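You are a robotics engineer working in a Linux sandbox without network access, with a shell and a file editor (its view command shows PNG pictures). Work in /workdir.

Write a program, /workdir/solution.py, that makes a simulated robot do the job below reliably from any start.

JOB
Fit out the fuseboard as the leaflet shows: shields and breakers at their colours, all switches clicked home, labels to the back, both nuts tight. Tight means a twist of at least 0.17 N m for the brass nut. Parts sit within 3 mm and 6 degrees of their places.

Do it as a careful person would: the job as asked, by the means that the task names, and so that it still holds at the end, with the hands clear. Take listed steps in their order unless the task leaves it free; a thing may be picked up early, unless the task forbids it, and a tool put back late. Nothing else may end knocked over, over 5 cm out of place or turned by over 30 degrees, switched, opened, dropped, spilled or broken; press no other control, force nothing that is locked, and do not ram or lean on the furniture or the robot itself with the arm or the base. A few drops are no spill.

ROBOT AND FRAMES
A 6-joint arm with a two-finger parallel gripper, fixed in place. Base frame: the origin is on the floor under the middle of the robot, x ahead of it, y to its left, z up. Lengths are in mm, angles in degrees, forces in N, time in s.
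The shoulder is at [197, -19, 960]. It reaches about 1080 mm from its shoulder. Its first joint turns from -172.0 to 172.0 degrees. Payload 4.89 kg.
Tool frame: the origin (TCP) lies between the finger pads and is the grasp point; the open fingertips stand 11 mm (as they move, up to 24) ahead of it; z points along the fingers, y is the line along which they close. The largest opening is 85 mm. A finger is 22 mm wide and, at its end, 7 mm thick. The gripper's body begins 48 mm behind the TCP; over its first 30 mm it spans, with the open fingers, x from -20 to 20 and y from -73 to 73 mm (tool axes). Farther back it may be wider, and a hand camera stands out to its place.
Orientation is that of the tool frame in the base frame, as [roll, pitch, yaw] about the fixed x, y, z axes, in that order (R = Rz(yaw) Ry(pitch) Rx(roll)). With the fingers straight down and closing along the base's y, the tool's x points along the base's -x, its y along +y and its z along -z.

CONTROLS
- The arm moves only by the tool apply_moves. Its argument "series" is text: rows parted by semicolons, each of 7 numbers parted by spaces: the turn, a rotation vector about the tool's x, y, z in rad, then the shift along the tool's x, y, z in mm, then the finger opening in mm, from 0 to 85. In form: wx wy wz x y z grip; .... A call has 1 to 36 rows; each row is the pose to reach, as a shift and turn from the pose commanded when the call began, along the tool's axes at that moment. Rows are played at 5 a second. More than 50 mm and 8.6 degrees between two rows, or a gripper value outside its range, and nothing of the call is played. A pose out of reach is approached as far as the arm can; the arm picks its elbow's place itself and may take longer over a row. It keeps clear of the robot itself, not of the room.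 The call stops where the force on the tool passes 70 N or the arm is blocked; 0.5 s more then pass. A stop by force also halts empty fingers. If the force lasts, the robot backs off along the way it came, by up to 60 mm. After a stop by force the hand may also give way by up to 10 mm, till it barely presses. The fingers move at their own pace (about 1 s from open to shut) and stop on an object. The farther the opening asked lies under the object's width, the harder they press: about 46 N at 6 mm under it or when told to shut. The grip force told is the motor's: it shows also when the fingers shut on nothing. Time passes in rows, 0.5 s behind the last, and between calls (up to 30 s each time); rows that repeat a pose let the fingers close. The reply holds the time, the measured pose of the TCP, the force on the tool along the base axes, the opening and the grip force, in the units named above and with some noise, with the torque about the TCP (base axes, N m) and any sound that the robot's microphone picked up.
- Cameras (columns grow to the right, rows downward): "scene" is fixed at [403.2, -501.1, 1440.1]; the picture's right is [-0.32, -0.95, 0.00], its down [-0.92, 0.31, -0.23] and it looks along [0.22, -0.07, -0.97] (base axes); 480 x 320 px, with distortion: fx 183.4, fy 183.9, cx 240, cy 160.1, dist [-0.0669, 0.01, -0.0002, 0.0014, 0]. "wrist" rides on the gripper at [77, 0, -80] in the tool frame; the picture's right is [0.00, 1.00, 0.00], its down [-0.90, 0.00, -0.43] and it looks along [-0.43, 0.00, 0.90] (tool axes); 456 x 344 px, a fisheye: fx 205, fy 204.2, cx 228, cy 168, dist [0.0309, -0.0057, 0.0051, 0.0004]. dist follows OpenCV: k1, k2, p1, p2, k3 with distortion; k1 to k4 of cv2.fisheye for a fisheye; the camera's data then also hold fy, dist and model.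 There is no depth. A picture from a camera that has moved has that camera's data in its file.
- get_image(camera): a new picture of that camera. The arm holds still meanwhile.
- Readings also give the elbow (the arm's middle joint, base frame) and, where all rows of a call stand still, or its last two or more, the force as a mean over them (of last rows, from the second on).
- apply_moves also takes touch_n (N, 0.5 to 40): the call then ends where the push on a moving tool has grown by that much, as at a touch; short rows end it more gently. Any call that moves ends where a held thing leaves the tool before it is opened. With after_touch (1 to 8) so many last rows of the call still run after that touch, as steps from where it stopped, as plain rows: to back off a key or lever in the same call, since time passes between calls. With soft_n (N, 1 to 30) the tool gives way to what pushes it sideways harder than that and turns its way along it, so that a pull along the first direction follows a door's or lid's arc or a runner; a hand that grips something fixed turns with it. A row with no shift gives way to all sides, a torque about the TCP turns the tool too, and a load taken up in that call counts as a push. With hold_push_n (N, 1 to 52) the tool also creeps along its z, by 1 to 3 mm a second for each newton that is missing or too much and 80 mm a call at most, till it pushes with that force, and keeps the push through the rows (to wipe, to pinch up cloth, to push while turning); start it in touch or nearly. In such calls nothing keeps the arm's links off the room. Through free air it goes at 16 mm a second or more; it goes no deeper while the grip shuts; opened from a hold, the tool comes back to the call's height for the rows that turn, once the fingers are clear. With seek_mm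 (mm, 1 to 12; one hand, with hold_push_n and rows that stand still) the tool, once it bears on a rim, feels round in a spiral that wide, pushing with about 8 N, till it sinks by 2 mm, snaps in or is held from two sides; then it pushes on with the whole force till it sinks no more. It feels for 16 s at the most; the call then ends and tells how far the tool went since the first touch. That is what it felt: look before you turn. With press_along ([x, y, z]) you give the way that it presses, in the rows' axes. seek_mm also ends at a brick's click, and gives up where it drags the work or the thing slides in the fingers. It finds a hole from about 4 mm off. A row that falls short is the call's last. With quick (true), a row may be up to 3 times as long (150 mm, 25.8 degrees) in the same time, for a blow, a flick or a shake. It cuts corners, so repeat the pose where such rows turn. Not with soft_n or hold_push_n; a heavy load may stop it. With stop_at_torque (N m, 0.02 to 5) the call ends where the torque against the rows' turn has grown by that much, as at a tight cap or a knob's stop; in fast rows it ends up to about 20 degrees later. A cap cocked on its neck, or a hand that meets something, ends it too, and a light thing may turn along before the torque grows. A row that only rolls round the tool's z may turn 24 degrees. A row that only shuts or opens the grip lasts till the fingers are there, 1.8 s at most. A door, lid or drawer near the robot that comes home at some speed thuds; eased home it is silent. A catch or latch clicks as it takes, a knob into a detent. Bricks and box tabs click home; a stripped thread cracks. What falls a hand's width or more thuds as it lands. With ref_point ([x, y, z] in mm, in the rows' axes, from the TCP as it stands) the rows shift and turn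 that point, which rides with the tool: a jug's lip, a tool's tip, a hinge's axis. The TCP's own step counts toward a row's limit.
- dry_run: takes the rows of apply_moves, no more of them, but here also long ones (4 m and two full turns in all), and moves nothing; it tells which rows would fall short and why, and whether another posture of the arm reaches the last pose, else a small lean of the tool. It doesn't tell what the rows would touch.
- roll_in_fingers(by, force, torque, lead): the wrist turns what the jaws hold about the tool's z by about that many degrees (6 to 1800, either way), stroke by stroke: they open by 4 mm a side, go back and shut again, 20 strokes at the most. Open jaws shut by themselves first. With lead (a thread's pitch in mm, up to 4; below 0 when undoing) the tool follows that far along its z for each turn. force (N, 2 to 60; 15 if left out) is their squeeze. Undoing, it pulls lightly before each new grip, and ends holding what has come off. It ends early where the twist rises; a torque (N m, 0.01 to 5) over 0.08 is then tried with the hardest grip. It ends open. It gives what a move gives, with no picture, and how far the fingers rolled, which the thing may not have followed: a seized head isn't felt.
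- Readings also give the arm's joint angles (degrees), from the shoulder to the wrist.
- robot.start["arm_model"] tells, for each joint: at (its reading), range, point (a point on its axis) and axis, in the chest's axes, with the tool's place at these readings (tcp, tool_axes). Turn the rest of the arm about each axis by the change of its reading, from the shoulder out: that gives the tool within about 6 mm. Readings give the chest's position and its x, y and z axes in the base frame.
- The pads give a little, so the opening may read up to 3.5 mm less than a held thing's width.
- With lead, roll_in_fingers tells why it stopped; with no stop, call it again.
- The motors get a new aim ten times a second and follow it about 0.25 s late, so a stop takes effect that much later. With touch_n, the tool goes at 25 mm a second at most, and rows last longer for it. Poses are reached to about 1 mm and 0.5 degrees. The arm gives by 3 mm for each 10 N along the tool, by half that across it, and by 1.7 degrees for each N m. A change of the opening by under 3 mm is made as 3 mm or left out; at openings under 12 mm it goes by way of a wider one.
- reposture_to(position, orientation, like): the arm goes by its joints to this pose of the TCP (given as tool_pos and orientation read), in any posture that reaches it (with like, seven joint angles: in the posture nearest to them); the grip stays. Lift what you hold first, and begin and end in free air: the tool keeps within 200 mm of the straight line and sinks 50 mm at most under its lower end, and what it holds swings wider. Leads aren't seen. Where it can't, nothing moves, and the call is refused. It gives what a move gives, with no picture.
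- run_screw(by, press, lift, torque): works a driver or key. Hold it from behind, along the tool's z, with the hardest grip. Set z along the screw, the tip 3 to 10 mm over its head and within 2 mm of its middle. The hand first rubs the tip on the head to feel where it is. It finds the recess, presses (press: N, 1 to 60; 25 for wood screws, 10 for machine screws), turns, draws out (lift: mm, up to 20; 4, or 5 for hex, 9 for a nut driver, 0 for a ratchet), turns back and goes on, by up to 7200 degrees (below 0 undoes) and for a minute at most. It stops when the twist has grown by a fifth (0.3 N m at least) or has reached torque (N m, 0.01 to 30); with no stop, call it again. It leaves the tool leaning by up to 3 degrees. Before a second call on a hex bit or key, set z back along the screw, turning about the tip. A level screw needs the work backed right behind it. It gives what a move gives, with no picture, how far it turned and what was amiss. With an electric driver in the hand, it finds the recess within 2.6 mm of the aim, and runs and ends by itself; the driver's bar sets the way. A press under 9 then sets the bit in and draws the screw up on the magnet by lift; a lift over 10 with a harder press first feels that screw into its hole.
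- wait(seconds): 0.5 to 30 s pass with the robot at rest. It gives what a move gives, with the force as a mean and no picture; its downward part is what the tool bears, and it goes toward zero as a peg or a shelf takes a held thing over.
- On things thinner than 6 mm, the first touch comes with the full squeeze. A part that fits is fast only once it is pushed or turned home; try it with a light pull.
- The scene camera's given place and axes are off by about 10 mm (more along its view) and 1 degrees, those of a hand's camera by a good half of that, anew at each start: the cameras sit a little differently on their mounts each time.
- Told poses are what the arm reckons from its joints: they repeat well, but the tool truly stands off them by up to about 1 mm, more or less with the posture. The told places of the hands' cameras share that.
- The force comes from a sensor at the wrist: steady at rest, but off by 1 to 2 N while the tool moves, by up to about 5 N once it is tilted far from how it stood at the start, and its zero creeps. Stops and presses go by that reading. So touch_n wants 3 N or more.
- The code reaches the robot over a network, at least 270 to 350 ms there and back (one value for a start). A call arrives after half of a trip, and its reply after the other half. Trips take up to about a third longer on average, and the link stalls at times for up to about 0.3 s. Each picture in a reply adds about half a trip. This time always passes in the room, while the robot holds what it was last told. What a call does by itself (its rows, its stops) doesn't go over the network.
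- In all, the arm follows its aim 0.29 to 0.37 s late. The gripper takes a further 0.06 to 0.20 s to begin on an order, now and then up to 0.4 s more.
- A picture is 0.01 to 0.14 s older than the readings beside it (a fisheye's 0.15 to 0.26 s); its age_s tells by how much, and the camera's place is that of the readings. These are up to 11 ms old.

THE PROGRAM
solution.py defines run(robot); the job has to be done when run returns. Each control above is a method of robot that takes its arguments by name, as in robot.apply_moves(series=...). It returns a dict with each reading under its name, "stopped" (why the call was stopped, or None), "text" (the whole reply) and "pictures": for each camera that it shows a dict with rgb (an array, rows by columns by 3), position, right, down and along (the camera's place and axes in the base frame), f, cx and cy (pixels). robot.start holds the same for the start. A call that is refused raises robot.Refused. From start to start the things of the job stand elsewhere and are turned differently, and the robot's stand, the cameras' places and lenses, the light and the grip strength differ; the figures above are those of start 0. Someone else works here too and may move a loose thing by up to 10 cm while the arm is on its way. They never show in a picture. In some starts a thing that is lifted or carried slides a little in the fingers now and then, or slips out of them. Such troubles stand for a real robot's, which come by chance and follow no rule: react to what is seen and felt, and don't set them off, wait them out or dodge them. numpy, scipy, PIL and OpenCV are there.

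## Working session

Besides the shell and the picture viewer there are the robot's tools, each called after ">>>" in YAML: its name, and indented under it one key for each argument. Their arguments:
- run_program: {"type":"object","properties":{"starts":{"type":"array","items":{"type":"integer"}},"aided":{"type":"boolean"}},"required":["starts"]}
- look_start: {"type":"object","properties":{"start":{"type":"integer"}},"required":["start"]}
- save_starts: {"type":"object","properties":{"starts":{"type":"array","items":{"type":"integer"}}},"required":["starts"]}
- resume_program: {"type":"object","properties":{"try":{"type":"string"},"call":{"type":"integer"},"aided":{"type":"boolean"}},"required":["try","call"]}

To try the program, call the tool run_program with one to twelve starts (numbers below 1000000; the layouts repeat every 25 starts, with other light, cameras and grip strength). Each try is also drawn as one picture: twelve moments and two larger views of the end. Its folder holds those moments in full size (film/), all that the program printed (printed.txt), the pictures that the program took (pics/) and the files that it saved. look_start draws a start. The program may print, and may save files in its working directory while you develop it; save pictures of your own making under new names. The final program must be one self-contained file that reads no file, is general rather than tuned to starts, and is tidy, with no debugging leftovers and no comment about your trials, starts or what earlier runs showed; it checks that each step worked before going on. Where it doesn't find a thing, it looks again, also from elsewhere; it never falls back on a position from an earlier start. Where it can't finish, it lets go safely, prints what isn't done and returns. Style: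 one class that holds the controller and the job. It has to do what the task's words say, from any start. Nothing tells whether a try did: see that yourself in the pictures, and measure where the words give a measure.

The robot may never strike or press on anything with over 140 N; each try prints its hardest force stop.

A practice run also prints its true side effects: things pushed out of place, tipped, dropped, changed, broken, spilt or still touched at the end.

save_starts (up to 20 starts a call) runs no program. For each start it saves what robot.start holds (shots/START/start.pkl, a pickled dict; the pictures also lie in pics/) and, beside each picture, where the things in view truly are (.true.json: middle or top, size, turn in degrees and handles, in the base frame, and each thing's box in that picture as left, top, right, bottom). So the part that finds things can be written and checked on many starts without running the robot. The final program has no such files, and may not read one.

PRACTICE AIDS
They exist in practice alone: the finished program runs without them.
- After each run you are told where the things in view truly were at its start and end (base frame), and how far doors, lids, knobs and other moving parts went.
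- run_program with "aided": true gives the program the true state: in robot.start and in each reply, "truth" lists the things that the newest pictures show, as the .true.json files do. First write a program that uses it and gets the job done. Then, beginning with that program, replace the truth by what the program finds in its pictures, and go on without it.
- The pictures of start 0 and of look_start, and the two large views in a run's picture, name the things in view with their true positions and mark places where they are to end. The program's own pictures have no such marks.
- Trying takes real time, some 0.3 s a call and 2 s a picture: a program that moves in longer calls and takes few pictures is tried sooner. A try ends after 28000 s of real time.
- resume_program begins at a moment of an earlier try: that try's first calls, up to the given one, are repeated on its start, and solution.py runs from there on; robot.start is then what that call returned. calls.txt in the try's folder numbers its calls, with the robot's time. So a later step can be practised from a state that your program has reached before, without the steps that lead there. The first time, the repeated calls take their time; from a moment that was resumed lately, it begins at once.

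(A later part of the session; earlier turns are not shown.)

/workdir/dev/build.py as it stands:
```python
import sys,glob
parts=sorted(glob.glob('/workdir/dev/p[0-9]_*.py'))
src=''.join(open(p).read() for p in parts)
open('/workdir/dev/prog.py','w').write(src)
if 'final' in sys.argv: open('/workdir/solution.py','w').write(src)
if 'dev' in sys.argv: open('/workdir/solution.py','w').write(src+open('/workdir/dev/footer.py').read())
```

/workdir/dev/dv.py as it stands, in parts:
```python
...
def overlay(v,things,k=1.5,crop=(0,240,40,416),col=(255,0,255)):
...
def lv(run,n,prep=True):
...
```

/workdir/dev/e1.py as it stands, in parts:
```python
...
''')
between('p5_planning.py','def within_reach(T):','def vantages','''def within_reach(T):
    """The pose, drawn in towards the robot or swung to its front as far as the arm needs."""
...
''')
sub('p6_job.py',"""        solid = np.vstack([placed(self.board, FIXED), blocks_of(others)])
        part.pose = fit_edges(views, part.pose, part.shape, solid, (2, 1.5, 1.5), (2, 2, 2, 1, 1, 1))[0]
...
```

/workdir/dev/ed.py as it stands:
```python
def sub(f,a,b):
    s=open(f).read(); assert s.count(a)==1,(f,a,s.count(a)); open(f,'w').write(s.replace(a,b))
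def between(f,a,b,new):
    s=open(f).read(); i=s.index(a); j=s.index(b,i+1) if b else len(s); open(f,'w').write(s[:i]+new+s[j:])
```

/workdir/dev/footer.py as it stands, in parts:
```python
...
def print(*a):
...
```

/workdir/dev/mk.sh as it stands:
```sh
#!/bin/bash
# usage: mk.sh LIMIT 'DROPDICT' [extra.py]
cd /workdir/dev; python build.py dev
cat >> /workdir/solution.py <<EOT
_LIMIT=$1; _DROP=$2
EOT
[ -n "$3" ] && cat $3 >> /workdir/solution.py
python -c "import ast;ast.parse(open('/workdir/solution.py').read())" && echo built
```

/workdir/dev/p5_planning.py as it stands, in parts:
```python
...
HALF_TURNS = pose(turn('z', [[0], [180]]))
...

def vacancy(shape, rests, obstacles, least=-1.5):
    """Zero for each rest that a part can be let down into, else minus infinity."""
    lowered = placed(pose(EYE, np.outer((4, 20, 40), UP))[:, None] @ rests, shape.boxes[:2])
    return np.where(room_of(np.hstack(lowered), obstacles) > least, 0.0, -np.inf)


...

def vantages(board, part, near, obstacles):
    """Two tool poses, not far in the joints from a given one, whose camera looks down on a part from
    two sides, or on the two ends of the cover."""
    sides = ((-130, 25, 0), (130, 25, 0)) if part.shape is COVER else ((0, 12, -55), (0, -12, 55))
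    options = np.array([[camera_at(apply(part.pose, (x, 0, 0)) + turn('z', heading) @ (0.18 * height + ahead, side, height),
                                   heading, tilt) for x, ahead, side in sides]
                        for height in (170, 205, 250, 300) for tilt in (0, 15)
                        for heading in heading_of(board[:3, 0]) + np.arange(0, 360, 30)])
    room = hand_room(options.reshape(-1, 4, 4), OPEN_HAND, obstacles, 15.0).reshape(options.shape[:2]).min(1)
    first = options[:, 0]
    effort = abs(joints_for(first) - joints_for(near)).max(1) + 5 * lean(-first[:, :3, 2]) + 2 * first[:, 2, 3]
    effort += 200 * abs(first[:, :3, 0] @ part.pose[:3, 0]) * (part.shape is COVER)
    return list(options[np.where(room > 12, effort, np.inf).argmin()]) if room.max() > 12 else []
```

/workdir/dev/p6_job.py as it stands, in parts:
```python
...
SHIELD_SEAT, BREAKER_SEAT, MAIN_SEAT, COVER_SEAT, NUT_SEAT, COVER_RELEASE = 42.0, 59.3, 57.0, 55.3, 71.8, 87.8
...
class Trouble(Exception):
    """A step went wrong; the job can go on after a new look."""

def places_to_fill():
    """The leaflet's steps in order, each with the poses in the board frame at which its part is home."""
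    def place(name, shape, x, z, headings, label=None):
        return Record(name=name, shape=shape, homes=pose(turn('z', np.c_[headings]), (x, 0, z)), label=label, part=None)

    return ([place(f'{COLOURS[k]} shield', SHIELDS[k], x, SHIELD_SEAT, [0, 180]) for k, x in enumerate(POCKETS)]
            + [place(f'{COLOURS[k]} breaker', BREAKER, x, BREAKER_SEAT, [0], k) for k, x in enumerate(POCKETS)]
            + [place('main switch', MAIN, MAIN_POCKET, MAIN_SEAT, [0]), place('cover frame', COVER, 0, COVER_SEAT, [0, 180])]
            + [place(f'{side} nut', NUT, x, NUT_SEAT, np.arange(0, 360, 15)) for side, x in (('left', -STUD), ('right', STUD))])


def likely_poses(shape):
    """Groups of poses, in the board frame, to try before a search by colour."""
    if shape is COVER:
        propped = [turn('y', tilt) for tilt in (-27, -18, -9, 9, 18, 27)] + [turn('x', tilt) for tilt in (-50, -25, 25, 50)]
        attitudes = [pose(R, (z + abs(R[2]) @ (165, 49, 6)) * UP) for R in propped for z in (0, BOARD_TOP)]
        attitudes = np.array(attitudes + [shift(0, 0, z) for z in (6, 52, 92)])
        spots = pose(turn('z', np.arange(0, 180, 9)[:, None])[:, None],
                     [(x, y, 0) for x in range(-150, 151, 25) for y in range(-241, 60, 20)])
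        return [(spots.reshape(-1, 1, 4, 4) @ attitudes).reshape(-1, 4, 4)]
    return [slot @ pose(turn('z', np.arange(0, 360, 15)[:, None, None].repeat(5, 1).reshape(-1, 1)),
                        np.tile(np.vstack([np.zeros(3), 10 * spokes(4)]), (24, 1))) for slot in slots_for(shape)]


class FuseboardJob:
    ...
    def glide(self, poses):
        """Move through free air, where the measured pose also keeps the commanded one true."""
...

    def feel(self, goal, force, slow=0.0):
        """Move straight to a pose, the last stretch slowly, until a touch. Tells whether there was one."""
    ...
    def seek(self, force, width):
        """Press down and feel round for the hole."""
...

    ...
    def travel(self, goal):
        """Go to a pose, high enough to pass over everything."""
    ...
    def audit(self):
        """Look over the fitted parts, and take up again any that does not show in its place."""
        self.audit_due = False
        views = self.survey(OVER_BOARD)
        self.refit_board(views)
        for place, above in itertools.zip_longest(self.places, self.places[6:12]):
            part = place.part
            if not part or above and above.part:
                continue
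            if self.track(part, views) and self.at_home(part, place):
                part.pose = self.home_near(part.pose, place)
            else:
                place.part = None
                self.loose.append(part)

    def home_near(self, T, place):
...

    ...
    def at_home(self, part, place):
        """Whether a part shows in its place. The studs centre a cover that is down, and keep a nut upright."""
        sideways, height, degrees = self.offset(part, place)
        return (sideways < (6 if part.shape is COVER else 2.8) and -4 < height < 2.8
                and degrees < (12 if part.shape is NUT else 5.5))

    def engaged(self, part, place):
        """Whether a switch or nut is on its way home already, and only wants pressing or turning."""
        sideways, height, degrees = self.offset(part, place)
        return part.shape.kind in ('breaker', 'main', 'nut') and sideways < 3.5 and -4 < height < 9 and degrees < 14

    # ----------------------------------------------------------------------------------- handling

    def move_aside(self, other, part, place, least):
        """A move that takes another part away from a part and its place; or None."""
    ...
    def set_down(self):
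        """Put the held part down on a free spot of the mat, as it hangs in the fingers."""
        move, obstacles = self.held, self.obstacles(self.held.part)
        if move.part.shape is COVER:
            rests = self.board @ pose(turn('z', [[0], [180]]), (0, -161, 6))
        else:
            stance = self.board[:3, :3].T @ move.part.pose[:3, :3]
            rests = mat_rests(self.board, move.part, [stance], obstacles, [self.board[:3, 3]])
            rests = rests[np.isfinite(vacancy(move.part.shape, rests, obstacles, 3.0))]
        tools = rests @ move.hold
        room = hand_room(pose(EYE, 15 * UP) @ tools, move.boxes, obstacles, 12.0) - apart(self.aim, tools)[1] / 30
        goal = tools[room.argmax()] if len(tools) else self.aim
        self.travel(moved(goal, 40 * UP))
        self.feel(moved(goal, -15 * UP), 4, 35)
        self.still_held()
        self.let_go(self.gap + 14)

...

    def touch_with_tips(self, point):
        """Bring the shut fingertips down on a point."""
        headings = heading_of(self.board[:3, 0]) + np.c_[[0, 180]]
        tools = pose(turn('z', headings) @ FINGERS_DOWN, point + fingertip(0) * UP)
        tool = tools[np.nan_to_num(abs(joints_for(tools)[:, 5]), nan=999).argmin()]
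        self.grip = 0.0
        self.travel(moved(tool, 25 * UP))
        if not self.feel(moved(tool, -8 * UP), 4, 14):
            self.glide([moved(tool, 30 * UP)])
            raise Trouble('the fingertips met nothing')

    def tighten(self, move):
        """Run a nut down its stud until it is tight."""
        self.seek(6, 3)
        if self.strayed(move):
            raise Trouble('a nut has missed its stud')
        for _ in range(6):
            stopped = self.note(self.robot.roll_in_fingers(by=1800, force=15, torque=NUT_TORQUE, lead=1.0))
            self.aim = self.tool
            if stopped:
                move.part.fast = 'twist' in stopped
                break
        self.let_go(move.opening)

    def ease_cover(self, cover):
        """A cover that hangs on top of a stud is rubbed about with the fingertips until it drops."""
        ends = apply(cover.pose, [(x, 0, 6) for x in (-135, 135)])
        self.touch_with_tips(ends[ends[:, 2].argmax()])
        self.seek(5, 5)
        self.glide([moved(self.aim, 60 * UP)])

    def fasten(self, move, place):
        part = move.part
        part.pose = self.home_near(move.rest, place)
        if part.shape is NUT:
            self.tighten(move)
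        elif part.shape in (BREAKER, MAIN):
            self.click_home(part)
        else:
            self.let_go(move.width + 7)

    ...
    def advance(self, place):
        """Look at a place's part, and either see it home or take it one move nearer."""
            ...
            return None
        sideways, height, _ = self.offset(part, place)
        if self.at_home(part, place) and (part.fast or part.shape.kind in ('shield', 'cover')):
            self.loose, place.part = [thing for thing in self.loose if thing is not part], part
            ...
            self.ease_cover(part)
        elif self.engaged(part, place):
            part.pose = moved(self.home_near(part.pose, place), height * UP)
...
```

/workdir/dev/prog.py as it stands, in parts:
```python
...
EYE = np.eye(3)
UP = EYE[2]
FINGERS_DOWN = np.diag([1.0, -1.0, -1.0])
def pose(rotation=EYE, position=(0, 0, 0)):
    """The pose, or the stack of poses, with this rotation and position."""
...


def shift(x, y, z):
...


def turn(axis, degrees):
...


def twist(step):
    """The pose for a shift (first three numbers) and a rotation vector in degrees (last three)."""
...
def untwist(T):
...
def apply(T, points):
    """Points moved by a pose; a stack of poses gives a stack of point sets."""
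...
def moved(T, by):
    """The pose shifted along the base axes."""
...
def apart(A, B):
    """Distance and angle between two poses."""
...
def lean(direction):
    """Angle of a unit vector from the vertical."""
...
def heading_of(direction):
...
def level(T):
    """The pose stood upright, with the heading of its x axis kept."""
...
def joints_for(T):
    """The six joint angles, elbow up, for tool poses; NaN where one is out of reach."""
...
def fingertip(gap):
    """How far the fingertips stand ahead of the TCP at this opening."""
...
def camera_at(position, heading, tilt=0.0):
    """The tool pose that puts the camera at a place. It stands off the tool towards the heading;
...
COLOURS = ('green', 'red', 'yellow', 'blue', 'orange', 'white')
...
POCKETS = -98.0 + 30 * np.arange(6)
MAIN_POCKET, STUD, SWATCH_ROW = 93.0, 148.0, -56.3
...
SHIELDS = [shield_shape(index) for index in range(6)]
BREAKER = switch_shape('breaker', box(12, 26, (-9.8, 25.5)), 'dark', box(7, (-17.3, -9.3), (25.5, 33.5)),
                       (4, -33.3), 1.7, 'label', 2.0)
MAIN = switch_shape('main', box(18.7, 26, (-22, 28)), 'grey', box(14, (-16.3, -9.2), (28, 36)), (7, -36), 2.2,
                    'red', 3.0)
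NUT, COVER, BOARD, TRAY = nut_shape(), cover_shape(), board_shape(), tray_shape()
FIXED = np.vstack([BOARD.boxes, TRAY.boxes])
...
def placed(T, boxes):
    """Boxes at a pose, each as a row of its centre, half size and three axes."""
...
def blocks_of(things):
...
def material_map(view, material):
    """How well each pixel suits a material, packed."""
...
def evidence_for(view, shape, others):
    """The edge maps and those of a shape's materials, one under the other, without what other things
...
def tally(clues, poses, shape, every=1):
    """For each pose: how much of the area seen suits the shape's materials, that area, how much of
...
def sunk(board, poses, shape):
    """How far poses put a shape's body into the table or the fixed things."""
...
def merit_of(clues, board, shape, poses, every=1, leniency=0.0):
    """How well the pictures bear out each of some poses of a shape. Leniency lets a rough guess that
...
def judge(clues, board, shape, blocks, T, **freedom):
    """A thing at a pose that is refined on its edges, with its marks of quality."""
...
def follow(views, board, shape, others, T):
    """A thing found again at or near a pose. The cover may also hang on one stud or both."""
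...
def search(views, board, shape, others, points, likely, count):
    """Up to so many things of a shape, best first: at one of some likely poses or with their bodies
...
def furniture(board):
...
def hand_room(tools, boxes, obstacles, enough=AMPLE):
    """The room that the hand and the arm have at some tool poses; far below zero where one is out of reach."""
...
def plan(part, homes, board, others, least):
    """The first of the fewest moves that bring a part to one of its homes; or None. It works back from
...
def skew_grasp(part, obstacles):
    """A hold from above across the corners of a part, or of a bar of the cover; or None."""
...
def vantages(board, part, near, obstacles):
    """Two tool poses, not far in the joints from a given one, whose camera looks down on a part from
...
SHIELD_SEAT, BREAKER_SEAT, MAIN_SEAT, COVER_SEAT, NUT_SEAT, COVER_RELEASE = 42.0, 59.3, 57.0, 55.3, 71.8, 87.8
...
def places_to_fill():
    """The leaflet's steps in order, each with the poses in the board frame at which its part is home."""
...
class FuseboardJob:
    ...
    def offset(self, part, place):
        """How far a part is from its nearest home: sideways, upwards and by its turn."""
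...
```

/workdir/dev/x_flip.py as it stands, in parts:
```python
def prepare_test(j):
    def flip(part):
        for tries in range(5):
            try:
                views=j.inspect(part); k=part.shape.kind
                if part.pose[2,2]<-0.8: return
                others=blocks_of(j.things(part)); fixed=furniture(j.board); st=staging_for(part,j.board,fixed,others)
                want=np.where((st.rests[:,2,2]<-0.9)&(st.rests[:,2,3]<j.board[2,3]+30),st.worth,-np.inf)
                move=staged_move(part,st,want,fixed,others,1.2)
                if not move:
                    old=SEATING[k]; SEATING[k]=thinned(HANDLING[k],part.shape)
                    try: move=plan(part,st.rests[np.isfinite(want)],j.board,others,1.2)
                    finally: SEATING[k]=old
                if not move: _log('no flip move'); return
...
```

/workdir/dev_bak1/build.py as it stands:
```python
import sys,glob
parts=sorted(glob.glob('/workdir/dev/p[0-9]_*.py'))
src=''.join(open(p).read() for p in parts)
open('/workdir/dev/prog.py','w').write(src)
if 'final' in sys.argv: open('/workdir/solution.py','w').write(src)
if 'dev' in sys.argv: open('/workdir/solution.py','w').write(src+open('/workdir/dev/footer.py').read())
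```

```bash
cd /workdir/dev && awk '$1>=1615 && $1<=1800' ../runs/025_start15/log.txt | cut -c1-170 | head -50; sed -n 750,800p ../runs/025_start15/calls.txt | awk '{printf "%s:%s:%s ", $1,$2,substr($4,1,5)}'
cat > t_tmp.py <<'EOF'
from dv import *
np.set_printoptions(linewidth=200,suppress=True,precision=1)
v=lv('025_start15',370)
cov=[p for p in v.parts if p.shape is COVER][0]; oth=[p for p in v.parts if p is not cov]
cov.failed=[]
for tw in ([0,-12.5,73.5,36.5,0,0],[0,12.5,73.5,-36.5,0,0],[0,-8,75,25,0,0],[-38.7,-129.2,53.6,16,20,-102],[5,-5,92,3,2,4],[20,-30,80,20,3,10],[0,-100,35,35,0,5]):
    cov.pose=v.board@twist(tw)
    obs=np.vstack([furniture(v.board),blocks_of(oth)])
    homes=v.board@shift(0,0,COVER_RELEASE-COVER_SEAT)@places_to_fill()[13].homes
    m=[plan(cov,homes,v.board,blocks_of(oth),l) for l in (1.2,0,-1.5)]
    s=skew_grasp(cov,obs)
    print(tw,[x is not None for x in m],s and (untwist(inv(v.board)@cov.pose@s.hold),s.width))
    print('  vant',[untwist(inv(v.board)@T) for T in vantages(v.board,cov,v.tool,np.vstack([obs,blocks_of([cov])]))])
cov.pose=v.board@twist([0,-12.5,73.5,36.5,0,0])
cv2.imwrite('/workdir/dev/o.png',np.hstack([overlay(lv('025_start15',n),[cov],1.5,(0,344,0,456)) for n in (370,372)]))
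EOF
python t_tmp.py
```

```text
1622     follow cover v[260, 261] q0.88 a31152 (-0.8 -161.3 5.1|0 -0 0) moved 0.8/1.2 ERR(0 -1 -1 t0/0)
1622   pick cover (-0.4 -161.3 6.0|0 0 0) w20/42 lean 0/0 -> (-0.0 -0.0 87.8|-0 0 0)
1627     follow cover v[262] q0.94 a13381 (-0.9 -161.5 4.8|1 -1 -0) moved 1.3/0.8 ERR(-0 -1 -1 t1/0)
1635     gap 21.2 (-0.4 -161.3 6.0|0 0 -0)  ERR(0 -1 -0 t0/0)
1640     call (0.3 38.8 147.6) F [ 0.9  0.4 -0.2] g 0.0 row 9: the held thing left the tool; the commanded pose is n
1640 !! TROUBLE a cover slipped out of the fingers
1644 == hunt True
1661     search cover want 1: 
1661 == advance cover frame call 779
1661 == hunt False
1733     follow nut v[271, 268, 272] q0.96 a826 (-245.3 5.8 9.2|-5 1 -164) moved 1.0/0.8 ERR(1 -0 -1 t4/0)
1733     follow nut v[271, 272] q0.91 a580 (-276.5 61.2 10.3|-4 1 160) moved 1.1/3.2 ERR(1 -1 -0 t3/0)
1733     search cover want 1: q0.67(3.3 2.3 30.4|31 0 0)
1733 == advance cover frame call 817
1750     follow cover v[287, 288] q0.39 a12042 (2.1 8.8 35.3|33 1 0) moved 8.1/2.3 ERR(2 21 -39 t33/36)
1750 !! TROUBLE a cover is not where it was
1754 == hunt True
1769     search cover want 1: 
1769 == advance cover frame call 833
1769 == hunt False
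750:1605.5:apply 751:1605.8:get_i 752:1608.8:apply 753:1609.2:get_i 754:1612.2:apply 755:1612.5:get_i 756:1618.1:apply 757:1618.5:get_i 758:1622.1:apply 759:1622.5:get_i 760:1627.0:apply 761:1627.4:get_i 762:1629.1:apply 763:1633.1:apply 764:1635.0:apply 765:1637.7:apply 766:1640.2:apply 767:1642.3:apply 768:1643.7:apply 769:1648.2:apply 770:1648.5:get_i 771:1651.3:apply 772:1651.6:get_i 773:1654.4:apply 774:1654.7:get_i 775:1657.6:apply 776:1658.0:get_i 777:1660.9:apply 778:1661.2:get_i 779:1671.0:apply 780:1671.4:get_i 781:1674.3:apply 782:1674.7:get_i 783:1677.7:apply 784:1678.2:get_i 785:1682.2:apply 786:1682.6:get_i 787:1685.6:apply 788:1686.0:get_i 789:1689.1:apply 790:1689.4:get_i 791:1692.4:apply 792:1692.8:get_i 793:1695.8:apply 794:1696.1:get_i 795:1699.1:apply 796:1699.5:get_i 797:1702.7:apply 798:1703.0:get_i 799:1706.0:apply 800:1706.3:get_i [0, -12.5, 73.5, 36.5, 0, 0] [False, False, False] (array([   0. ,   18.7,  112.8, -180. ,   -0. ,    0. ]), np.float64(23.456192072165575))
  vant [array([-129. ,  -33.2,  163.3, -127.3, -127.3,    0. ]), array([ 131. ,  -33.2,  163.3, -127.3, -127.3,    0. ])]
[0, 12.5, 73.5, -36.5, 0, 0] [False, False, False] (array([  35. ,  -21.5,  112.6, -170. ,    0. ,    0. ]), np.float64(22.67813615730942))
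  vant [array([-129. ,   -8.2,  163.3, -127.3, -127.3,    0. ]), array([ 131. ,   -8.2,  163.3, -127.3, -127.3,    0. ])]
[0, -8, 75, 25, 0, 0] [False, False, False] (array([ 35. ,  32.7, 106.6, 160. ,   0. ,  -0. ]), np.float64(22.839825879537944))
  vant [array([-129. ,  -28.7,  164.8, -127.3, -127.3,    0. ]), array([ 131. ,  -28.7,  164.8, -127.3, -127.3,    0. ])]
[-38.7, -129.2, 53.6, 16, 20, -102] [True, True, True] (array([  -0.9, -137.6,   66.5,  110.2, -142.3,   -0. ]), np.float64(21.32182883568802))
  vant [array([   9.9,  -21.7,  191.5,  -46.6, -173.9,   -0. ]), array([ -50.5, -255.6,   95.3,  -46.6, -173.9,   -0. ])]
[5, -5, 92, 3, 2, 4] [True, True, True] (array([-67.7,  31.6, 112.3,  -6.3, 178.9, -15.6]), np.float64(22.658469236714236))
  vant [array([-123.6,  -34.9,  186.1, -127.3, -127.3,    0. ]), array([ 135.6,  -16.5,  177.5, -127.3, -127.3,    0. ])]
[20, -30, 80, 20, 3, 10] [True, True, True] (array([  26.8,  -68.7,   82.6,   16. , -177.7,  -15.5]), np.float64(22.20803088895865))
  vant [array([-106.9,  -74. ,  172.5, -127.3, -127.3,    0. ]), array([ 148.9,  -27.4,  167.1, -127.3, -127.3,    0. ])]
[0, -100, 35, 35, 0, 5] [True, True, True] (array([  -2.9,  -71.1,   73.2, -169.9,   -7. ,    0.6]), np.float64(23.602381797430965))
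  vant [array([-128.5, -131.3,  121.4, -127.3, -127.3,    0. ]), array([ 130.5, -110.1,  128.2, -127.3, -127.3,    0. ])]
```

View /workdir/dev/o.png

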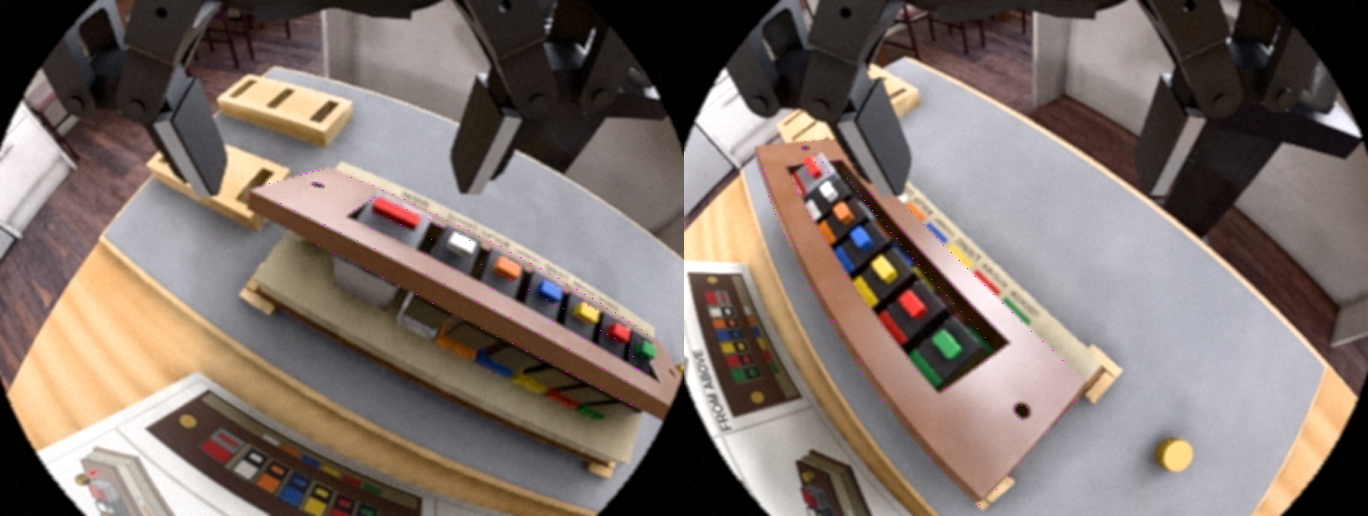

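```bash
cd /workdir/dev && cat > mkres.py <<'EOF'
# usage: mkres.py RUN VIEW [lost x,y,z in board frame]
from dv import *
import sys
v=lv(sys.argv[1],int(sys.argv[2]),False)
lost=eval(sys.argv[3]) if len(sys.argv)>3 else None
st=dict(board=v.board.tolist(),corr=(inv(v.told)@v.camera).tolist(),grey=np.array(v.grey).tolist(),things=[(k,m,T.tolist()) for k,m,T in v.things],lost=lost)
open('x_res.py','w').write('''
_ST=%r
def prepare_test(j):
    j.board,j.correction,j.grey=np.array(_ST['board']),np.array(_ST['corr']),np.array(_ST['grey'],np.float32)
    for k,m,T in _ST['things']:
        sh={'breaker':BREAKER,'main':MAIN,'nut':NUT,'cover':COVER}.get(k) or SHIELDS[COLOURS.index(m)]
        p=Record(shape=sh,pose=np.array(T),failed=[],doubted=None,fast=False,grooved=False,moves=0,label=np.ones(6))
        pl=[q for q in j.places if q.shape is sh and j.offset(p,q)[0]<0.5 and abs(j.offset(p,q)[1])<0.5]
        if pl: pl[0].part=p; p.fast=True
        elif sh is not BREAKER: j.loose.append(p)
    if _ST['lost']: j.lost_at=apply(j.board,_ST['lost']); j.audit_due=True
    j.begin=j.recover
'''%st)
EOF
python mkres.py 025_start15 263 '(0.3,0,130)'; ./mk.sh 2350 "{}" x_res.py
```

```text
built
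```

>>> resume_program:
  try: "025_start15"
  call: 767
  aided: true

```text
start 15: the program ran to its end; ended at 2373 s after 255 calls; force stops 0; side effects: none; picture: runs/026_start15/film.png
truly, at the start (base frame, mm): green shield middle [656.0, -325.0, 758.0], turned -50.0 degrees; red shield middle [526.0, -408.0, 758.0], turned -135.0 degrees; yellow shield middle [499.0, -263.0, 758.0], turned -157.0 degrees; blue shield middle [563.0, -215.0, 755.0], turned 25.0 degrees; orange shield middle [587.0, -362.0, 758.0], turned 94.0 degrees; white shield middle [444.0, -291.0, 758.0], turned 66.0 degrees; cover frame middle [305.0, -506.0, 757.0], turned -135.0 degrees; green-labelled breaker middle [200.0, -805.0, 787.0], turned -135.0 degrees; red-labelled breaker middle [167.0, -691.0, 787.0], turned -138.0 degrees; yellow-labelled breaker middle [157.0, -847.0, 787.0], turned -135.0 degrees; blue-labelled breaker middle [72.0, -763.0, 787.0], turned -135.0 degrees; orange-labelled breaker middle [76.0, -637.0, 763.0], turned -41.0 degrees; white-labelled breaker middle [242.0, -763.0, 787.0], turned -135.0 degrees; main switch block middle [733.0, -378.0, 767.0], turned 45.0 degrees; brass nut middle [596.0, -451.0, 761.0], turned -135.0 degrees; brass nut middle [658.0, -467.0, 761.0], turned -39.0 degrees
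truly, at the end (base frame, mm): orange shield middle [404.0, -636.0, 793.0], turned 45.0 degrees; cover frame middle [420.0, -619.0, 806.0], turned 45.0 degrees; red-labelled breaker middle [467.0, -572.0, 811.0], turned -135.0 degrees; yellow-labelled breaker middle [446.0, -593.0, 811.0], turned -135.0 degrees; blue-labelled breaker middle [425.0, -614.0, 811.0], turned -136.0 degrees; orange-labelled breaker middle [403.0, -636.0, 811.0], turned -135.0 degrees; white-labelled breaker middle [382.0, -657.0, 811.0], turned -135.0 degrees; main switch block middle [353.0, -686.0, 808.0], turned -135.0 degrees; spare fuseboard middle [410.0, -612.0, 787.0], turned -135.0 degrees; grey work board middle [369.0, -570.0, 758.0], turned -135.0 degrees; leaflet middle [597.0, -751.0, 873.0], turned -132.0 degrees; orange t-shirt middle [564.0, -1074.0, 772.0], its own corners (two of the hem, then the upper outer ends) [[505.0, -1021.0, 741.0], [562.0, -1066.0, 741.0], [529.0, -1178.0, 741.0], [579.0, -981.0, 741.0]], the middle of its top edge [607.0, -1149.0, 745.0], 21% lying open
              ^^^^^^^^^^^^^^^^^^^^^^^^^^
RuntimeError: time

robot 2373 s, real 905 s, cpu 31 s, 187 calls, 69 pics
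```

```bash
cd /workdir/dev; grep -v NEWLINE ../runs/026_start15/log.txt | cut -c1-170 | head -80
```

```text
1646 == hunt True
1663     search cover want 1: q0.72(0.6 -12.4 72.8|0 59 -170)
1663 == advance cover frame call 13
1678     follow cover v[6, 7] q0.70 a29662 (0.2 -12.4 72.4|0 58 -170) moved 0.6/0.9 ERR(-0 -0 -2 t37/36)
1678     not home cover frame [12.4 17.1 37.3]
1678 == straighten
1678   pick cover (0.2 -12.4 72.3|0 57 -170) w23/31 lean 10/10 -> (0.2 -12.4 72.3|0 57 -170)
1683     follow cover v[8] q0.55 a8804 (0.4 -13.4 70.8|1 56 -170) moved 1.8/1.2 ERR(0 -1 -3 t36/36)
1691     gap 23.2 (0.1 -12.6 72.9|0 57 -170)  ERR(-0 -1 -1 t37/36)
1695 == set_down
1699     call (72.3 -109.3 80.1) F [ 0.  -3.1  6.1] g 13.1 row 2: TOUCH; the commanded pose now lies on the row's line,
1704 == audit
1716     refit [-0.16 -0.86  0.07]
1716     follow breaker v[9, 10, 11] q0.73 a7676 (-97.7 0.8 59.0|1 -1 0) moved 0.9/1.6 ERR(1 -1 -1 t2/0)
1716     follow breaker v[9, 10, 11] q0.62 a9183 (-67.8 0.3 59.8|1 -0 -0) moved 0.7/0.8 ERR(1 -1 -0 t1/0)
1716     follow breaker v[9, 10, 11] q0.62 a9310 (-38.0 0.1 59.8|-0 0 -0) moved 0.5/0.6 ERR(0 -1 -0 t0/0)
1716     follow breaker v[9, 10, 11] q0.62 a8897 (-7.6 0.3 59.8|0 -1 -0) moved 0.7/0.8 ERR(0 -1 -0 t1/0)
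1716     follow breaker v[9, 10, 11] q0.58 a9032 (22.5 0.1 59.8|-0 -2 0) moved 0.7/1.8 ERR(1 -2 -0 t2/0)
1716     follow breaker v[9, 10, 11] q0.61 a9575 (51.7 0.3 59.8|0 1 0) moved 0.7/0.8 ERR(0 -1 -0 t1/0)
1716     follow main v[9, 10, 11] q0.74 a16363 (93.5 0.6 56.5|-0 -1 -1) moved 0.9/1.2 ERR(1 -1 -1 t1/0)
1716 == advance cover frame call 33
1726     follow cover v[12, 13] q0.31 a26436 (5.0 -155.2 44.3|-2 16 -178) moved 20.2/4.1 ERR(3 -20 34 t10/5)
1726 !! TROUBLE a cover is not where it was
1730 == hunt True
1746     search cover want 1: q0.93(2.8 -136.2 8.8|4 -0 1)
1746 == advance cover frame call 49
1766     follow cover v[19, 20] q0.92 a30128 (2.5 -136.0 8.8|4 0 1) moved 0.3/0.4 ERR(1 -0 -1 t4/5)
1766   pick cover (2.5 -136.0 8.8|4 0 1) w20/42 lean 4/0 -> (-0.0 -0.0 87.8|0 -0 180)
1772     follow cover v[21] q0.89 a13873 (2.3 -136.3 9.2|4 -0 1) moved 0.6/0.4 ERR(0 -1 -1 t4/5)
1780     gap 21.2 (2.5 -136.1 8.9|4 0 1)  ERR(1 -1 -1 t4/5)
1789     follow_in_hand cover v22 q0.86 a14418 (-0.7 0.7 123.9|0 0 -180) moved 0.2/0.2 ERR(0 -1 -0 t0/0) prior ERR(0 -1 -0 t0/0)
1789     refit [ 0.18 -0.   -0.21]
1795     height -0.2 F-2.4
1795     height -0.2 F-2.4
1798 == advance cover frame call 65
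1808     follow cover v[23, 24] q0.77 a26474 (-1.5 3.1 63.8|1 -12 179) moved 9.1/7.7 ERR(-1 2 9 t8/0)
1808     not home cover frame [3.4 8.5 7.7]
1817     call (-136.6 2.6 96.2) F [ 1.1 -0.9 -0. ] g 0.0 row 11: TOUCH; the commanded pose now lies on the row's line
1823     call (-134.6 2.0 85.2) F [ 1.  -1.6  3.3] g 0.0 row 3: SANK; the commanded pose is now the measured one the tool went since the first touch: [-1.9, -1.0, -11.0]
1825 == advance cover frame call 73
1834     follow cover v[25, 26] q0.73 a26235 (-0.0 5.9 71.0|-0 16 -179) moved 7.9/2.9 ERR(0 5 16 t10/0)
1834     not home cover frame [ 5.9 15.7 10.5]
1844     call (-135.5 4.5 96.4) F [ 1.3 -0.5 -0.1] g 0.0 row 14: TOUCH; the commanded pose now lies on the row's line
1848     call (-134.5 4.7 85.1) F [ 1.9 -1.6  2.8] g 0.0 row 3: SANK; the commanded pose is now the measured one the tool went since the first touch: [-0.8, -0.7, -11.0]
1850 == advance cover frame call 81
1858     follow cover v[27, 28] q0.70 a25142 (-0.4 6.7 71.7|-0 16 -179) moved 1.1/0.5 ERR(0 6 16 t10/0)
1858     not home cover frame [ 6.7 16.4 10. ]
1858 == straighten
1858   pick cover (-0.7 6.7 71.6|-0 16 -179) w24/32 lean 20/20 -> (-0.7 6.7 71.6|-0 16 -179)
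1864     follow cover v[29] q0.65 a9305 (-1.2 6.8 67.8|1 11 -179) moved 3.9/3.5 ERR(-1 6 13 t7/0)
1875     gap 32.0 (-0.3 6.7 71.8|-0 16 -179)  ERR(0 6 17 t10/0)
1875 !! TROUBLE the grasp on a cover failed
1879 == advance cover frame call 94
1888     follow cover v[30, 31] q0.69 a24850 (-0.4 7.0 71.8|-0 15 -179) moved 0.3/0.5 ERR(0 6 17 t10/0)
1888     not home cover frame [ 7.  16.5  9.7]
1888 == straighten
1888   pick cover (-0.5 6.9 71.6|-0 15 -179) w24/32 lean 20/20 -> (-0.5 6.9 71.6|-0 15 -179)
1894     follow cover v[32] q0.68 a6728 (-1.6 4.3 63.8|-0 -9 180) moved 8.3/4.0 ERR(-1 3 9 t6/0)
1905     gap 32.0 (-0.6 6.9 71.5|0 15 -179)  ERR(-0 6 16 t10/0)
1905 !! TROUBLE the grasp on a cover failed
1908 == advance cover frame call 107
1918     follow cover v[33, 34] q0.69 a24918 (0.1 6.7 71.7|0 15 -179) moved 0.8/0.4 ERR(1 6 16 t9/0)
1918     not home cover frame [ 6.7 16.4  9.4]
1918 == straighten
1918   pick cover (0.2 6.7 71.7|0 15 -179) w24/32 lean 20/20 -> (0.2 6.7 71.7|0 15 -179)
1929     follow cover v[35] q0.62 a9773 (-0.4 4.2 63.3|2 -7 179) moved 8.7/5.3 ERR(0 3 8 t5/0)
1940     gap 32.0 (-0.3 6.7 71.1|0 14 -179)  ERR(0 6 16 t9/0)
1940 !! TROUBLE the grasp on a cover failed
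1944 == advance cover frame call 121
1953     follow cover v[36, 37] q0.70 a27473 (-1.6 1.1 62.9|-2 23 -179) moved 10.0/5.5 ERR(-1 0 8 t15/0)
1953     not home cover frame [ 1.9  7.6 14.5]
1962     call (-136.0 -0.6 96.2) F [ 1.2 -0.2  0.4] g 0.0 row 12: TOUCH; the commanded pose now lies on the row's line
1980     call (-137.2 -1.6 96.3) F [ 3.2 -0.4  4.3] g 0.0  the tool went since the first touch: [0.0, 1.7, 0.1]
1982 == advance cover frame call 129
1992     follow cover v[38, 39] q0.76 a25361 (-1.8 3.4 65.9|2 -14 179) moved 3.8/5.5 ERR(-1 2 11 t9/0)
1992     not home cover frame [ 3.9 10.6  9. ]
2001     call (-136.9 3.5 96.2) F [ 1.8 -0.6 -0. ] g 0.0 row 12: TOUCH; the commanded pose now lies on the row's line
2007     call (-134.7 3.3 85.1) F [ 1.4 -1.5  3.4] g 0.0 row 3: SANK; the commanded pose is now the measured one the tool went since the first touch: [-1.6, -1.3, -11.0]
2009 == advance cover frame call 137
2018     follow cover v[40, 41] q0.75 a24953 (-2.0 3.6 67.2|1 -16 179) moved 1.3/1.6 ERR(-2 3 12 t10/0)
```

```bash
cd /workdir/dev && cat > t_tmp.py <<'EOF'
from dv import *
np.set_printoptions(linewidth=200,suppress=True,precision=1)
ims=[]
for ns in ((23,24),(25,26),(12,13)):
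    vs=[lv('026_start15',n) for n in ns]; v=vs[-1]
    cov=[p for p in v.parts if p.shape is COVER][0]; oth=[p for p in v.parts if p is not cov]
    home=v.board@shift(0,0,COVER_SEAT) if ns[0]>20 else v.board@twist([2.5,-136,8.8,4,0,1])
    clues=[evidence_for(x,COVER,oth) for x in vs]; solid=np.vstack([placed(v.board,FIXED),blocks_of(oth)])
    r=follow(vs,v.board,COVER,oth,cov.pose); k=judge(clues,v.board,COVER,solid,home)
    for name,T in (('found',r.pose),('home',home),('homefit',k.pose)):
        print(ns,name,untwist(inv(v.board)@T),tally(clues,T[None],COVER)[:,0],merit_of(clues,v.board,COVER,T[None]),sunk(v.board,T[None],COVER))
    print(r.quality,r.share,k.quality,k.share)
    ims.append(np.hstack([overlay(x,[r],1.3,(0,344,0,456)) for x in vs]))
    if ns[0]==23: ims.append(np.hstack([cv2.resize(cv2.cvtColor(material_map(x,'brown'),cv2.COLOR_GRAY2BGR),None,fx=1.3,fy=1.3)[:447,:592][::-1,::-1] for x in vs]))
cv2.imwrite('/workdir/dev/o.png',np.vstack(ims[:2]))
EOF
python t_tmp.py
```

```text
(23, 24) found [ -1.5   3.1  63.8   0.9 -12.  179.4] [22552.4 26473.9   979.8  2606.9] [26050.7] [0.]
(23, 24) home [-0.  -0.  55.3  0.  -0.   0. ] [21933.3 23975.9   660.7  1918.3] [23662.8] [0.]
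(23, 24) homefit [-1.   0.1 55.4  3.1  0.   0.2] [21713.4 24071.3   745.1  1925. ] [24598.5] [0.]
0.7704234979264432 0.716623895702324 0.8129288582327067 0.7743281042891169
(25, 26) found [  -0.     5.9   71.    -0.    16.4 -179.2] [22471.5 26235.1   879.5  2722.9] [24110.9] [0.]
(25, 26) home [-0.  -0.  55.3  0.  -0.   0. ] [20149.3 22536.2   600.6  1810.6] [21459.9] [0.]
(25, 26) homefit [-1.1  0.4 56.6  3.8 -0.3  0.4] [20494.9 22787.6   769.8  2079.6] [23120.3] [0.]
0.7349494196304033 0.7102536347389734 0.8120442783658849 0.8073764636614641
(12, 13) found [   5.  -155.2   44.4   -1.6   15.9 -177.9] [ 6411.  26444.5   396.8  2423.5] [2466.8] [0.]
(12, 13) home [   2.5 -136.     8.8    4.     0.     1. ] [19514.4 20009.1   904.8  1849.2] [24933.1] [0.]
(12, 13) homefit [   2.7 -136.3    9.1    4.    -0.2    0.9] [19488.9 20053.7   912.   1853.6] [24990.8] [0.]
0.31130529534314416 0.36757789108022376 0.9406946062877265 0.8815368378835985
```

View /workdir/dev/o.png

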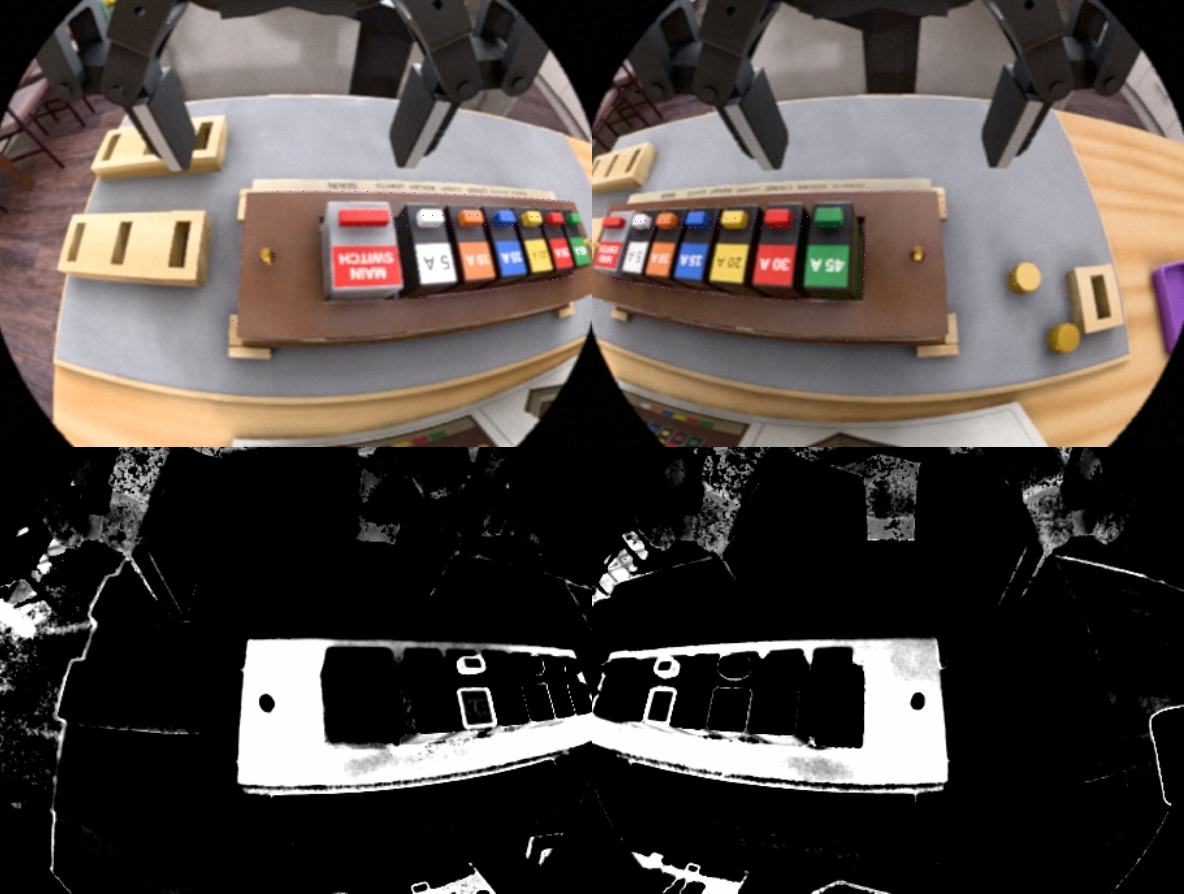

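```bash
cd /workdir/dev && sed -n 782,797p ../runs/026_start15/calls.txt | cut -c1-100; ls ../runs/026_start15 ../runs/026_start15/film | head -30 | tr '\n' ' '; cat > t_tmp.py <<'EOF'
from dv import *
np.set_printoptions(linewidth=200,suppress=True,precision=1)
v=lv('026_start15',8)
cov=[p for p in v.parts if p.shape is COVER][0]; oth=[p for p in v.parts if p is not cov]; cov.failed=[]
obs=np.vstack([furniture(v.board),blocks_of(oth)])
m=skew_grasp(cov,obs); print(untwist(inv(v.board)@cov.pose@m.hold),untwist(m.hold))
rests = v.board @ pose(turn('z', [[0], [180]]), (0, -161, 6)); tools=rests@m.hold
print(untwist(inv(v.board)@tools), lean(-tools[:,:3,2]),hand_room(pose(EYE, 15 * UP) @ tools, m.boxes, obs, 12.0),joints_for(tools))
v=lv('026_start15',9); cov=[p for p in v.parts if p.shape is COVER][0]; print(untwist(inv(v.board)@cov.pose),untwist(inv(v.board)@cov.pose@m.hold),joints_for(cov.pose@m.hold))
EOF
python t_tmp.py
```

```text
782 1678.1 s apply_moves
783 1678.5 s get_image
784 1683.4 s apply_moves
785 1683.8 s get_image
786 1685.5 s apply_moves
787 1689.6 s apply_moves
788 1691.2 s apply_moves
789 1694.7 s apply_moves
790 1698.0 s apply_moves
791 1699.2 s apply_moves
792 1702.1 s apply_moves
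793 1703.7 s apply_moves
794 1708.8 s apply_moves
795 1709.1 s get_image
796 1712.1 s apply_moves
797 1712.6 s get_image
../runs/026_start15: calls.txt film film.png log.txt pics printed.txt solution.py v001.pkl v002.pkl v003.pkl v004.pkl v005.pkl v006.pkl v007.pkl v008.pkl v009.pkl v010.pkl v011.pkl v012.pkl v013.pkl v014.pkl v015.pkl v016.pkl v017.pkl v018.pkl v019.pkl v020.pkl v021.pkl v022.pkl [ 70.   21.5 112.1  -0.3 179.3 -15.7] [ -70.1  -50.8   11.  -132.7    0.1   -0.3]
[[ -70.1 -211.8   17.  -132.7    0.1   -0.3]
 [  70.1 -110.2   17.    -0.1 -164.7   72.1]] [47.3 47.3] [-99.  -36.2] [[ -90.2   46.8  147.3  231.6   58.9 -124.2]
 [ -73.3   59.6   56.8   72.6  110.1   70. ]]
[   2.8 -159.6   64.1   -0.5    9.7 -178.9] [  72.3 -109.3   80.1    1.3 -168.3   63.1] [-74.   51.4  61.4  75.4 108.6  66.5]
```

```bash
cd /workdir/dev && cat > t_tmp.py <<'EOF'
from ed import *
between('p5_planning.py','def vantages(','    room = hand_room(options','''def vantages(board, part, near, obstacles):
    """Two tool poses, not far in the joints from a given one, whose camera looks down on a part from
    two sides, or on the cover from over opposite corners."""
    corner, sides = ((115, 45, 0), [(10, 0)] * 2) if part.shape is COVER else ((0, 0, 0), [(12, -55), (-12, 55)])
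    points = apply(level(part.pose), np.outer((-1, 1), corner))
    options = np.array([[camera_at(point + turn('z', heading) @ (0.18 * height + ahead, side, height), heading, tilt)
                         for point, (ahead, side) in zip(points, sides)]
                        for height in (170, 205, 250, 300) for tilt in (0, 15)
                        for heading in heading_of(board[:3, 0]) + np.arange(0, 360, 30)])
''')
sub('p5_planning.py','''def vacancy(shape, rests''','''def cover_rests(board, hold):
    """Poses of the cover in front of the board: flat, or with the bar that is held still raised."""
    side = np.sign(hold[1, 3])
    hinge = shift(0, -49 * side, -6)
    raised = hinge @ pose(turn('x', side * np.c_[[0, 12, 24, 36]])) @ inv(hinge)
    return (board @ shift(0, -161, 6) @ HALF_TURNS[:, None] @ raised).reshape(-1, 4, 4)


def vacancy(shape, rests''')
sub('p6_job.py',"            rests = self.board @ pose(turn('z', [[0], [180]]), (0, -161, 6))","            rests = cover_rests(self.board, move.hold)")
sub('p6_job.py','''        room = hand_room(pose(EYE, 15 * UP) @ tools, move.boxes, obstacles, 12.0) - apart(self.aim, tools)[1] / 30
        goal = tools[room.argmax()] if len(tools) else self.aim''','''        room = hand_room(pose(EYE, 15 * UP) @ tools, move.boxes, obstacles, 12.0)
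        value = room - apart(self.aim, tools)[1] / 30 - rests[:, 2, 3] / 10
        goal = tools[value.argmax()] if room.max(initial=-1) > 0 else self.aim''')
between('p6_job.py','    def touch_with_tips(','    def tighten(','''    def touch_with_tips(self, point, doubt=6.0):
        """Bring the shut fingertips down on a point, or on what they meet a little above it."""
        headings = heading_of(self.board[:3, 0]) + np.c_[[0, 180]]
        tools = pose(turn('z', headings) @ FINGERS_DOWN, point + fingertip(0) * UP)
        tool = tools[np.nan_to_num(abs(joints_for(tools)[:, 5]), nan=999).argmin()]
        self.grip = 0.0
        self.travel(moved(tool, (doubt + 19) * UP))
        if not self.feel(moved(tool, -8 * UP), 4, doubt + 8):
            self.glide([moved(tool, 30 * UP)])
            raise Trouble('the fingertips met nothing')

''')
between('p6_job.py','    def ease_cover(','    def fasten(','''    def ease_cover(self):
        """Feel both ends of the cover, and rub one that hangs on its stud about until it drops.
        Tells whether both were down."""
        down = True
        for end in apply(self.board, [(x, 0, COVER_SEAT + 6) for x in (-130, 130)]):
            self.touch_with_tips(end, 28)
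            if self.tool[2, 3] - fingertip(0) > end[2] + 2.5:
                self.seek(5, 5)
                down = False
            self.glide([moved(self.aim, 60 * UP)])
        return down

''')
between('p6_job.py','        sideways, height, _ = self.offset(part, place)\n        if self.at_home','        elif self.engaged(part, place):','''        sideways, height, degrees = self.offset(part, place)
        home = self.at_home(part, place) and (part.fast or part.shape.kind in ('shield', 'cover'))
        if not home and part.shape is COVER and sideways < 9 and height < 29 and degrees < 16 and part.moves < 3:
            part.moves += 1
            home = self.ease_cover()
            if not home:
                return None
        if home:
            self.loose, place.part = [thing for thing in self.loose if thing is not part], part
            part.pose, part.moves, self.surveys = self.home_near(part.pose, place), 0, 0
            self.audit_due |= place.name in ('white shield', 'main switch', 'right nut')
''')
between('p6_job.py','def places_to_fill','def likely_poses','''def places_to_fill():
    """The leaflet's steps in order, each with the poses in the board frame at which its part is home
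    and the later part, if any, that pins it down."""
    def place(name, shape, x, z, headings, label=None, under=None):
        homes = pose(turn('z', np.c_[headings]), (x, 0, z))
        return Record(name=name, shape=shape, homes=homes, label=label, under=under, part=None)

    ways = list(enumerate(zip(COLOURS, POCKETS)))
    return ([place(f'{colour} shield', SHIELDS[k], x, SHIELD_SEAT, [0, 180], under=f'{colour} breaker')
             for k, (colour, x) in ways]
            + [place(f'{colour} breaker', BREAKER, x, BREAKER_SEAT, [0], label=k) for k, (colour, x) in ways]
            + [place('main switch', MAIN, MAIN_POCKET, MAIN_SEAT, [0]),
               place('cover frame', COVER, 0, COVER_SEAT, [0, 180], under='left nut')]
            + [place(f'{side} nut', NUT, x, NUT_SEAT, np.arange(0, 360, 15))
               for side, x in (('left', -STUD), ('right', STUD))])


''')
sub('p6_job.py','''        for place, above in itertools.zip_longest(self.places, self.places[6:12]):
            part = place.part
            if not part or above and above.part:
                continue''','''        filled = [place.name for place in self.places if place.part]
        for place in self.places:
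            part = place.part
            if not part or place.under in filled:
                continue''')
EOF
python t_tmp.py; python build.py; cat > t_cov2.py <<'EOF'
from dv import *
import re,glob,sys
np.set_printoptions(linewidth=200,suppress=True,precision=2)
for f in sorted(glob.glob('../runs/%s/log.txt'%sys.argv[1])):
    R=f.split('/')[2]; n=0
    for l in open(f):
        m=re.search(r'follow cover v\[([\d, ]+)\] q(\S+) a\S+ \((\S+) (\S+) (\S+)\|',l)
        if not m: continue
        ns=eval('['+m[1]+']'); pos=np.array([float(m[k]) for k in (3,4,5)])
        if len(ns)<2 or abs(pos[1])>9 or pos[2]<50: continue
        n+=1
        if n>3: break
        vs=[lv(R,k) for k in ns]; v=vs[-1]; oth=[p for p in v.parts if p.shape is not COVER]
        clues=[evidence_for(x,COVER,oth) for x in vs]; solid=np.vstack([placed(v.board,FIXED),blocks_of(oth)])
        out=[]
        for z,t in ((0,0),(12,4.5),(12,-4.5),(24,0)):
            k=judge(clues,v.board,COVER,solid,v.board@twist([0,0,COVER_SEAT+z,0,t,0])); s=untwist(inv(v.board)@k.pose)
            out.append('%.2f/%.2f z%.0f t%.0f,%.0f'%(k.quality,k.share,s[2]-COVER_SEAT,s[3],s[4]))
        print(R[:3],R[9:],len(ns),' | '.join(out),flush=True)
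EOF
python t_cov2.py '02[056]_start1*'
```

```text
020 11 2 0.80/0.87 z0 t1,0 | 0.50/0.57 z9 t1,4 | 0.46/0.52 z10 t0,-5 | 0.36/0.46 z21 t2,-1
020 11 3 0.93/0.90 z-1 t-1,0 | 0.52/0.51 z12 t0,5 | 0.54/0.56 z12 t1,-4 | 0.27/0.41 z27 t2,-0
020 12 2 0.84/0.88 z1 t-1,-0 | 0.47/0.48 z11 t-1,5 | 0.45/0.49 z9 t1,-5 | 0.29/0.42 z22 t6,1
020 12 3 0.94/0.91 z-2 t-1,0 | 0.61/0.63 z9 t1,4 | 0.57/0.59 z12 t-1,-6 | 0.32/0.42 z24 t5,1
020 14 2 0.88/0.90 z0 t1,0 | 0.48/0.56 z10 t1,4 | 0.49/0.58 z9 t3,-5 | 0.36/0.48 z21 t3,-0
020 14 3 0.95/0.93 z-1 t-0,0 | 0.68/0.68 z6 t6,3 | 0.60/0.62 z9 t4,-5 | 0.34/0.50 z24 t2,1
020 18 2 0.84/0.86 z1 t-1,0 | 0.47/0.47 z11 t1,4 | 0.44/0.48 z10 t2,-6 | 0.38/0.47 z20 t1,-1
020 18 3 0.89/0.88 z-2 t-1,0 | 0.63/0.63 z7 t7,4 | 0.56/0.58 z12 t1,-4 | 0.32/0.47 z26 t-3,-0
025 13 2 0.79/0.87 z1 t1,0 | 0.53/0.56 z9 t1,4 | 0.51/0.54 z9 t0,-5 | 0.37/0.45 z22 t2,1
025 13 3 0.89/0.90 z-1 t-1,0 | 0.59/0.60 z11 t1,4 | 0.58/0.63 z12 t1,-4 | 0.35/0.46 z23 t3,2
025 16 2 0.82/0.90 z1 t1,0 | 0.49/0.57 z9 t-1,3 | 0.44/0.55 z9 t1,-5 | 0.25/0.41 z22 t4,1
025 16 3 0.88/0.87 z-1 t-1,-0 | 0.57/0.60 z10 t-1,4 | 0.56/0.56 z11 t-0,-4 | 0.35/0.44 z19 t7,0
025 16 3 0.88/0.86 z-1 t-1,-0 | 0.62/0.63 z8 t2,3 | 0.55/0.56 z10 t-1,-4 | 0.29/0.39 z19 t5,-0
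025 19 2 0.77/0.85 z1 t-0,0 | 0.43/0.49 z11 t1,4 | 0.38/0.46 z10 t-1,-5 | 0.30/0.46 z21 t3,-0
025 19 3 0.91/0.90 z-1 t-1,-0 | 0.56/0.59 z12 t-3,4 | 0.57/0.55 z11 t-1,-4 | 0.32/0.42 z24 t5,2
025 19 3 0.92/0.90 z-1 t-1,-0 | 0.55/0.56 z11 t-2,5 | 0.52/0.53 z13 t-0,-5 | 0.34/0.42 z24 t1,2
026 15 2 0.81/0.77 z0 t3,0 | 0.62/0.62 z8 t1,3 | 0.62/0.63 z8 t-2,-4 | 0.37/0.44 z29 t-1,-0
026 15 2 0.81/0.81 z1 t4,-0 | 0.62/0.66 z9 t1,3 | 0.62/0.63 z10 t1,-4 | 0.38/0.50 z29 t-4,-0
026 15 2 0.77/0.79 z3 t5,-0 | 0.62/0.68 z10 t1,3 | 0.61/0.63 z13 t3,-5 | 0.37/0.50 z31 t-4,-0
```

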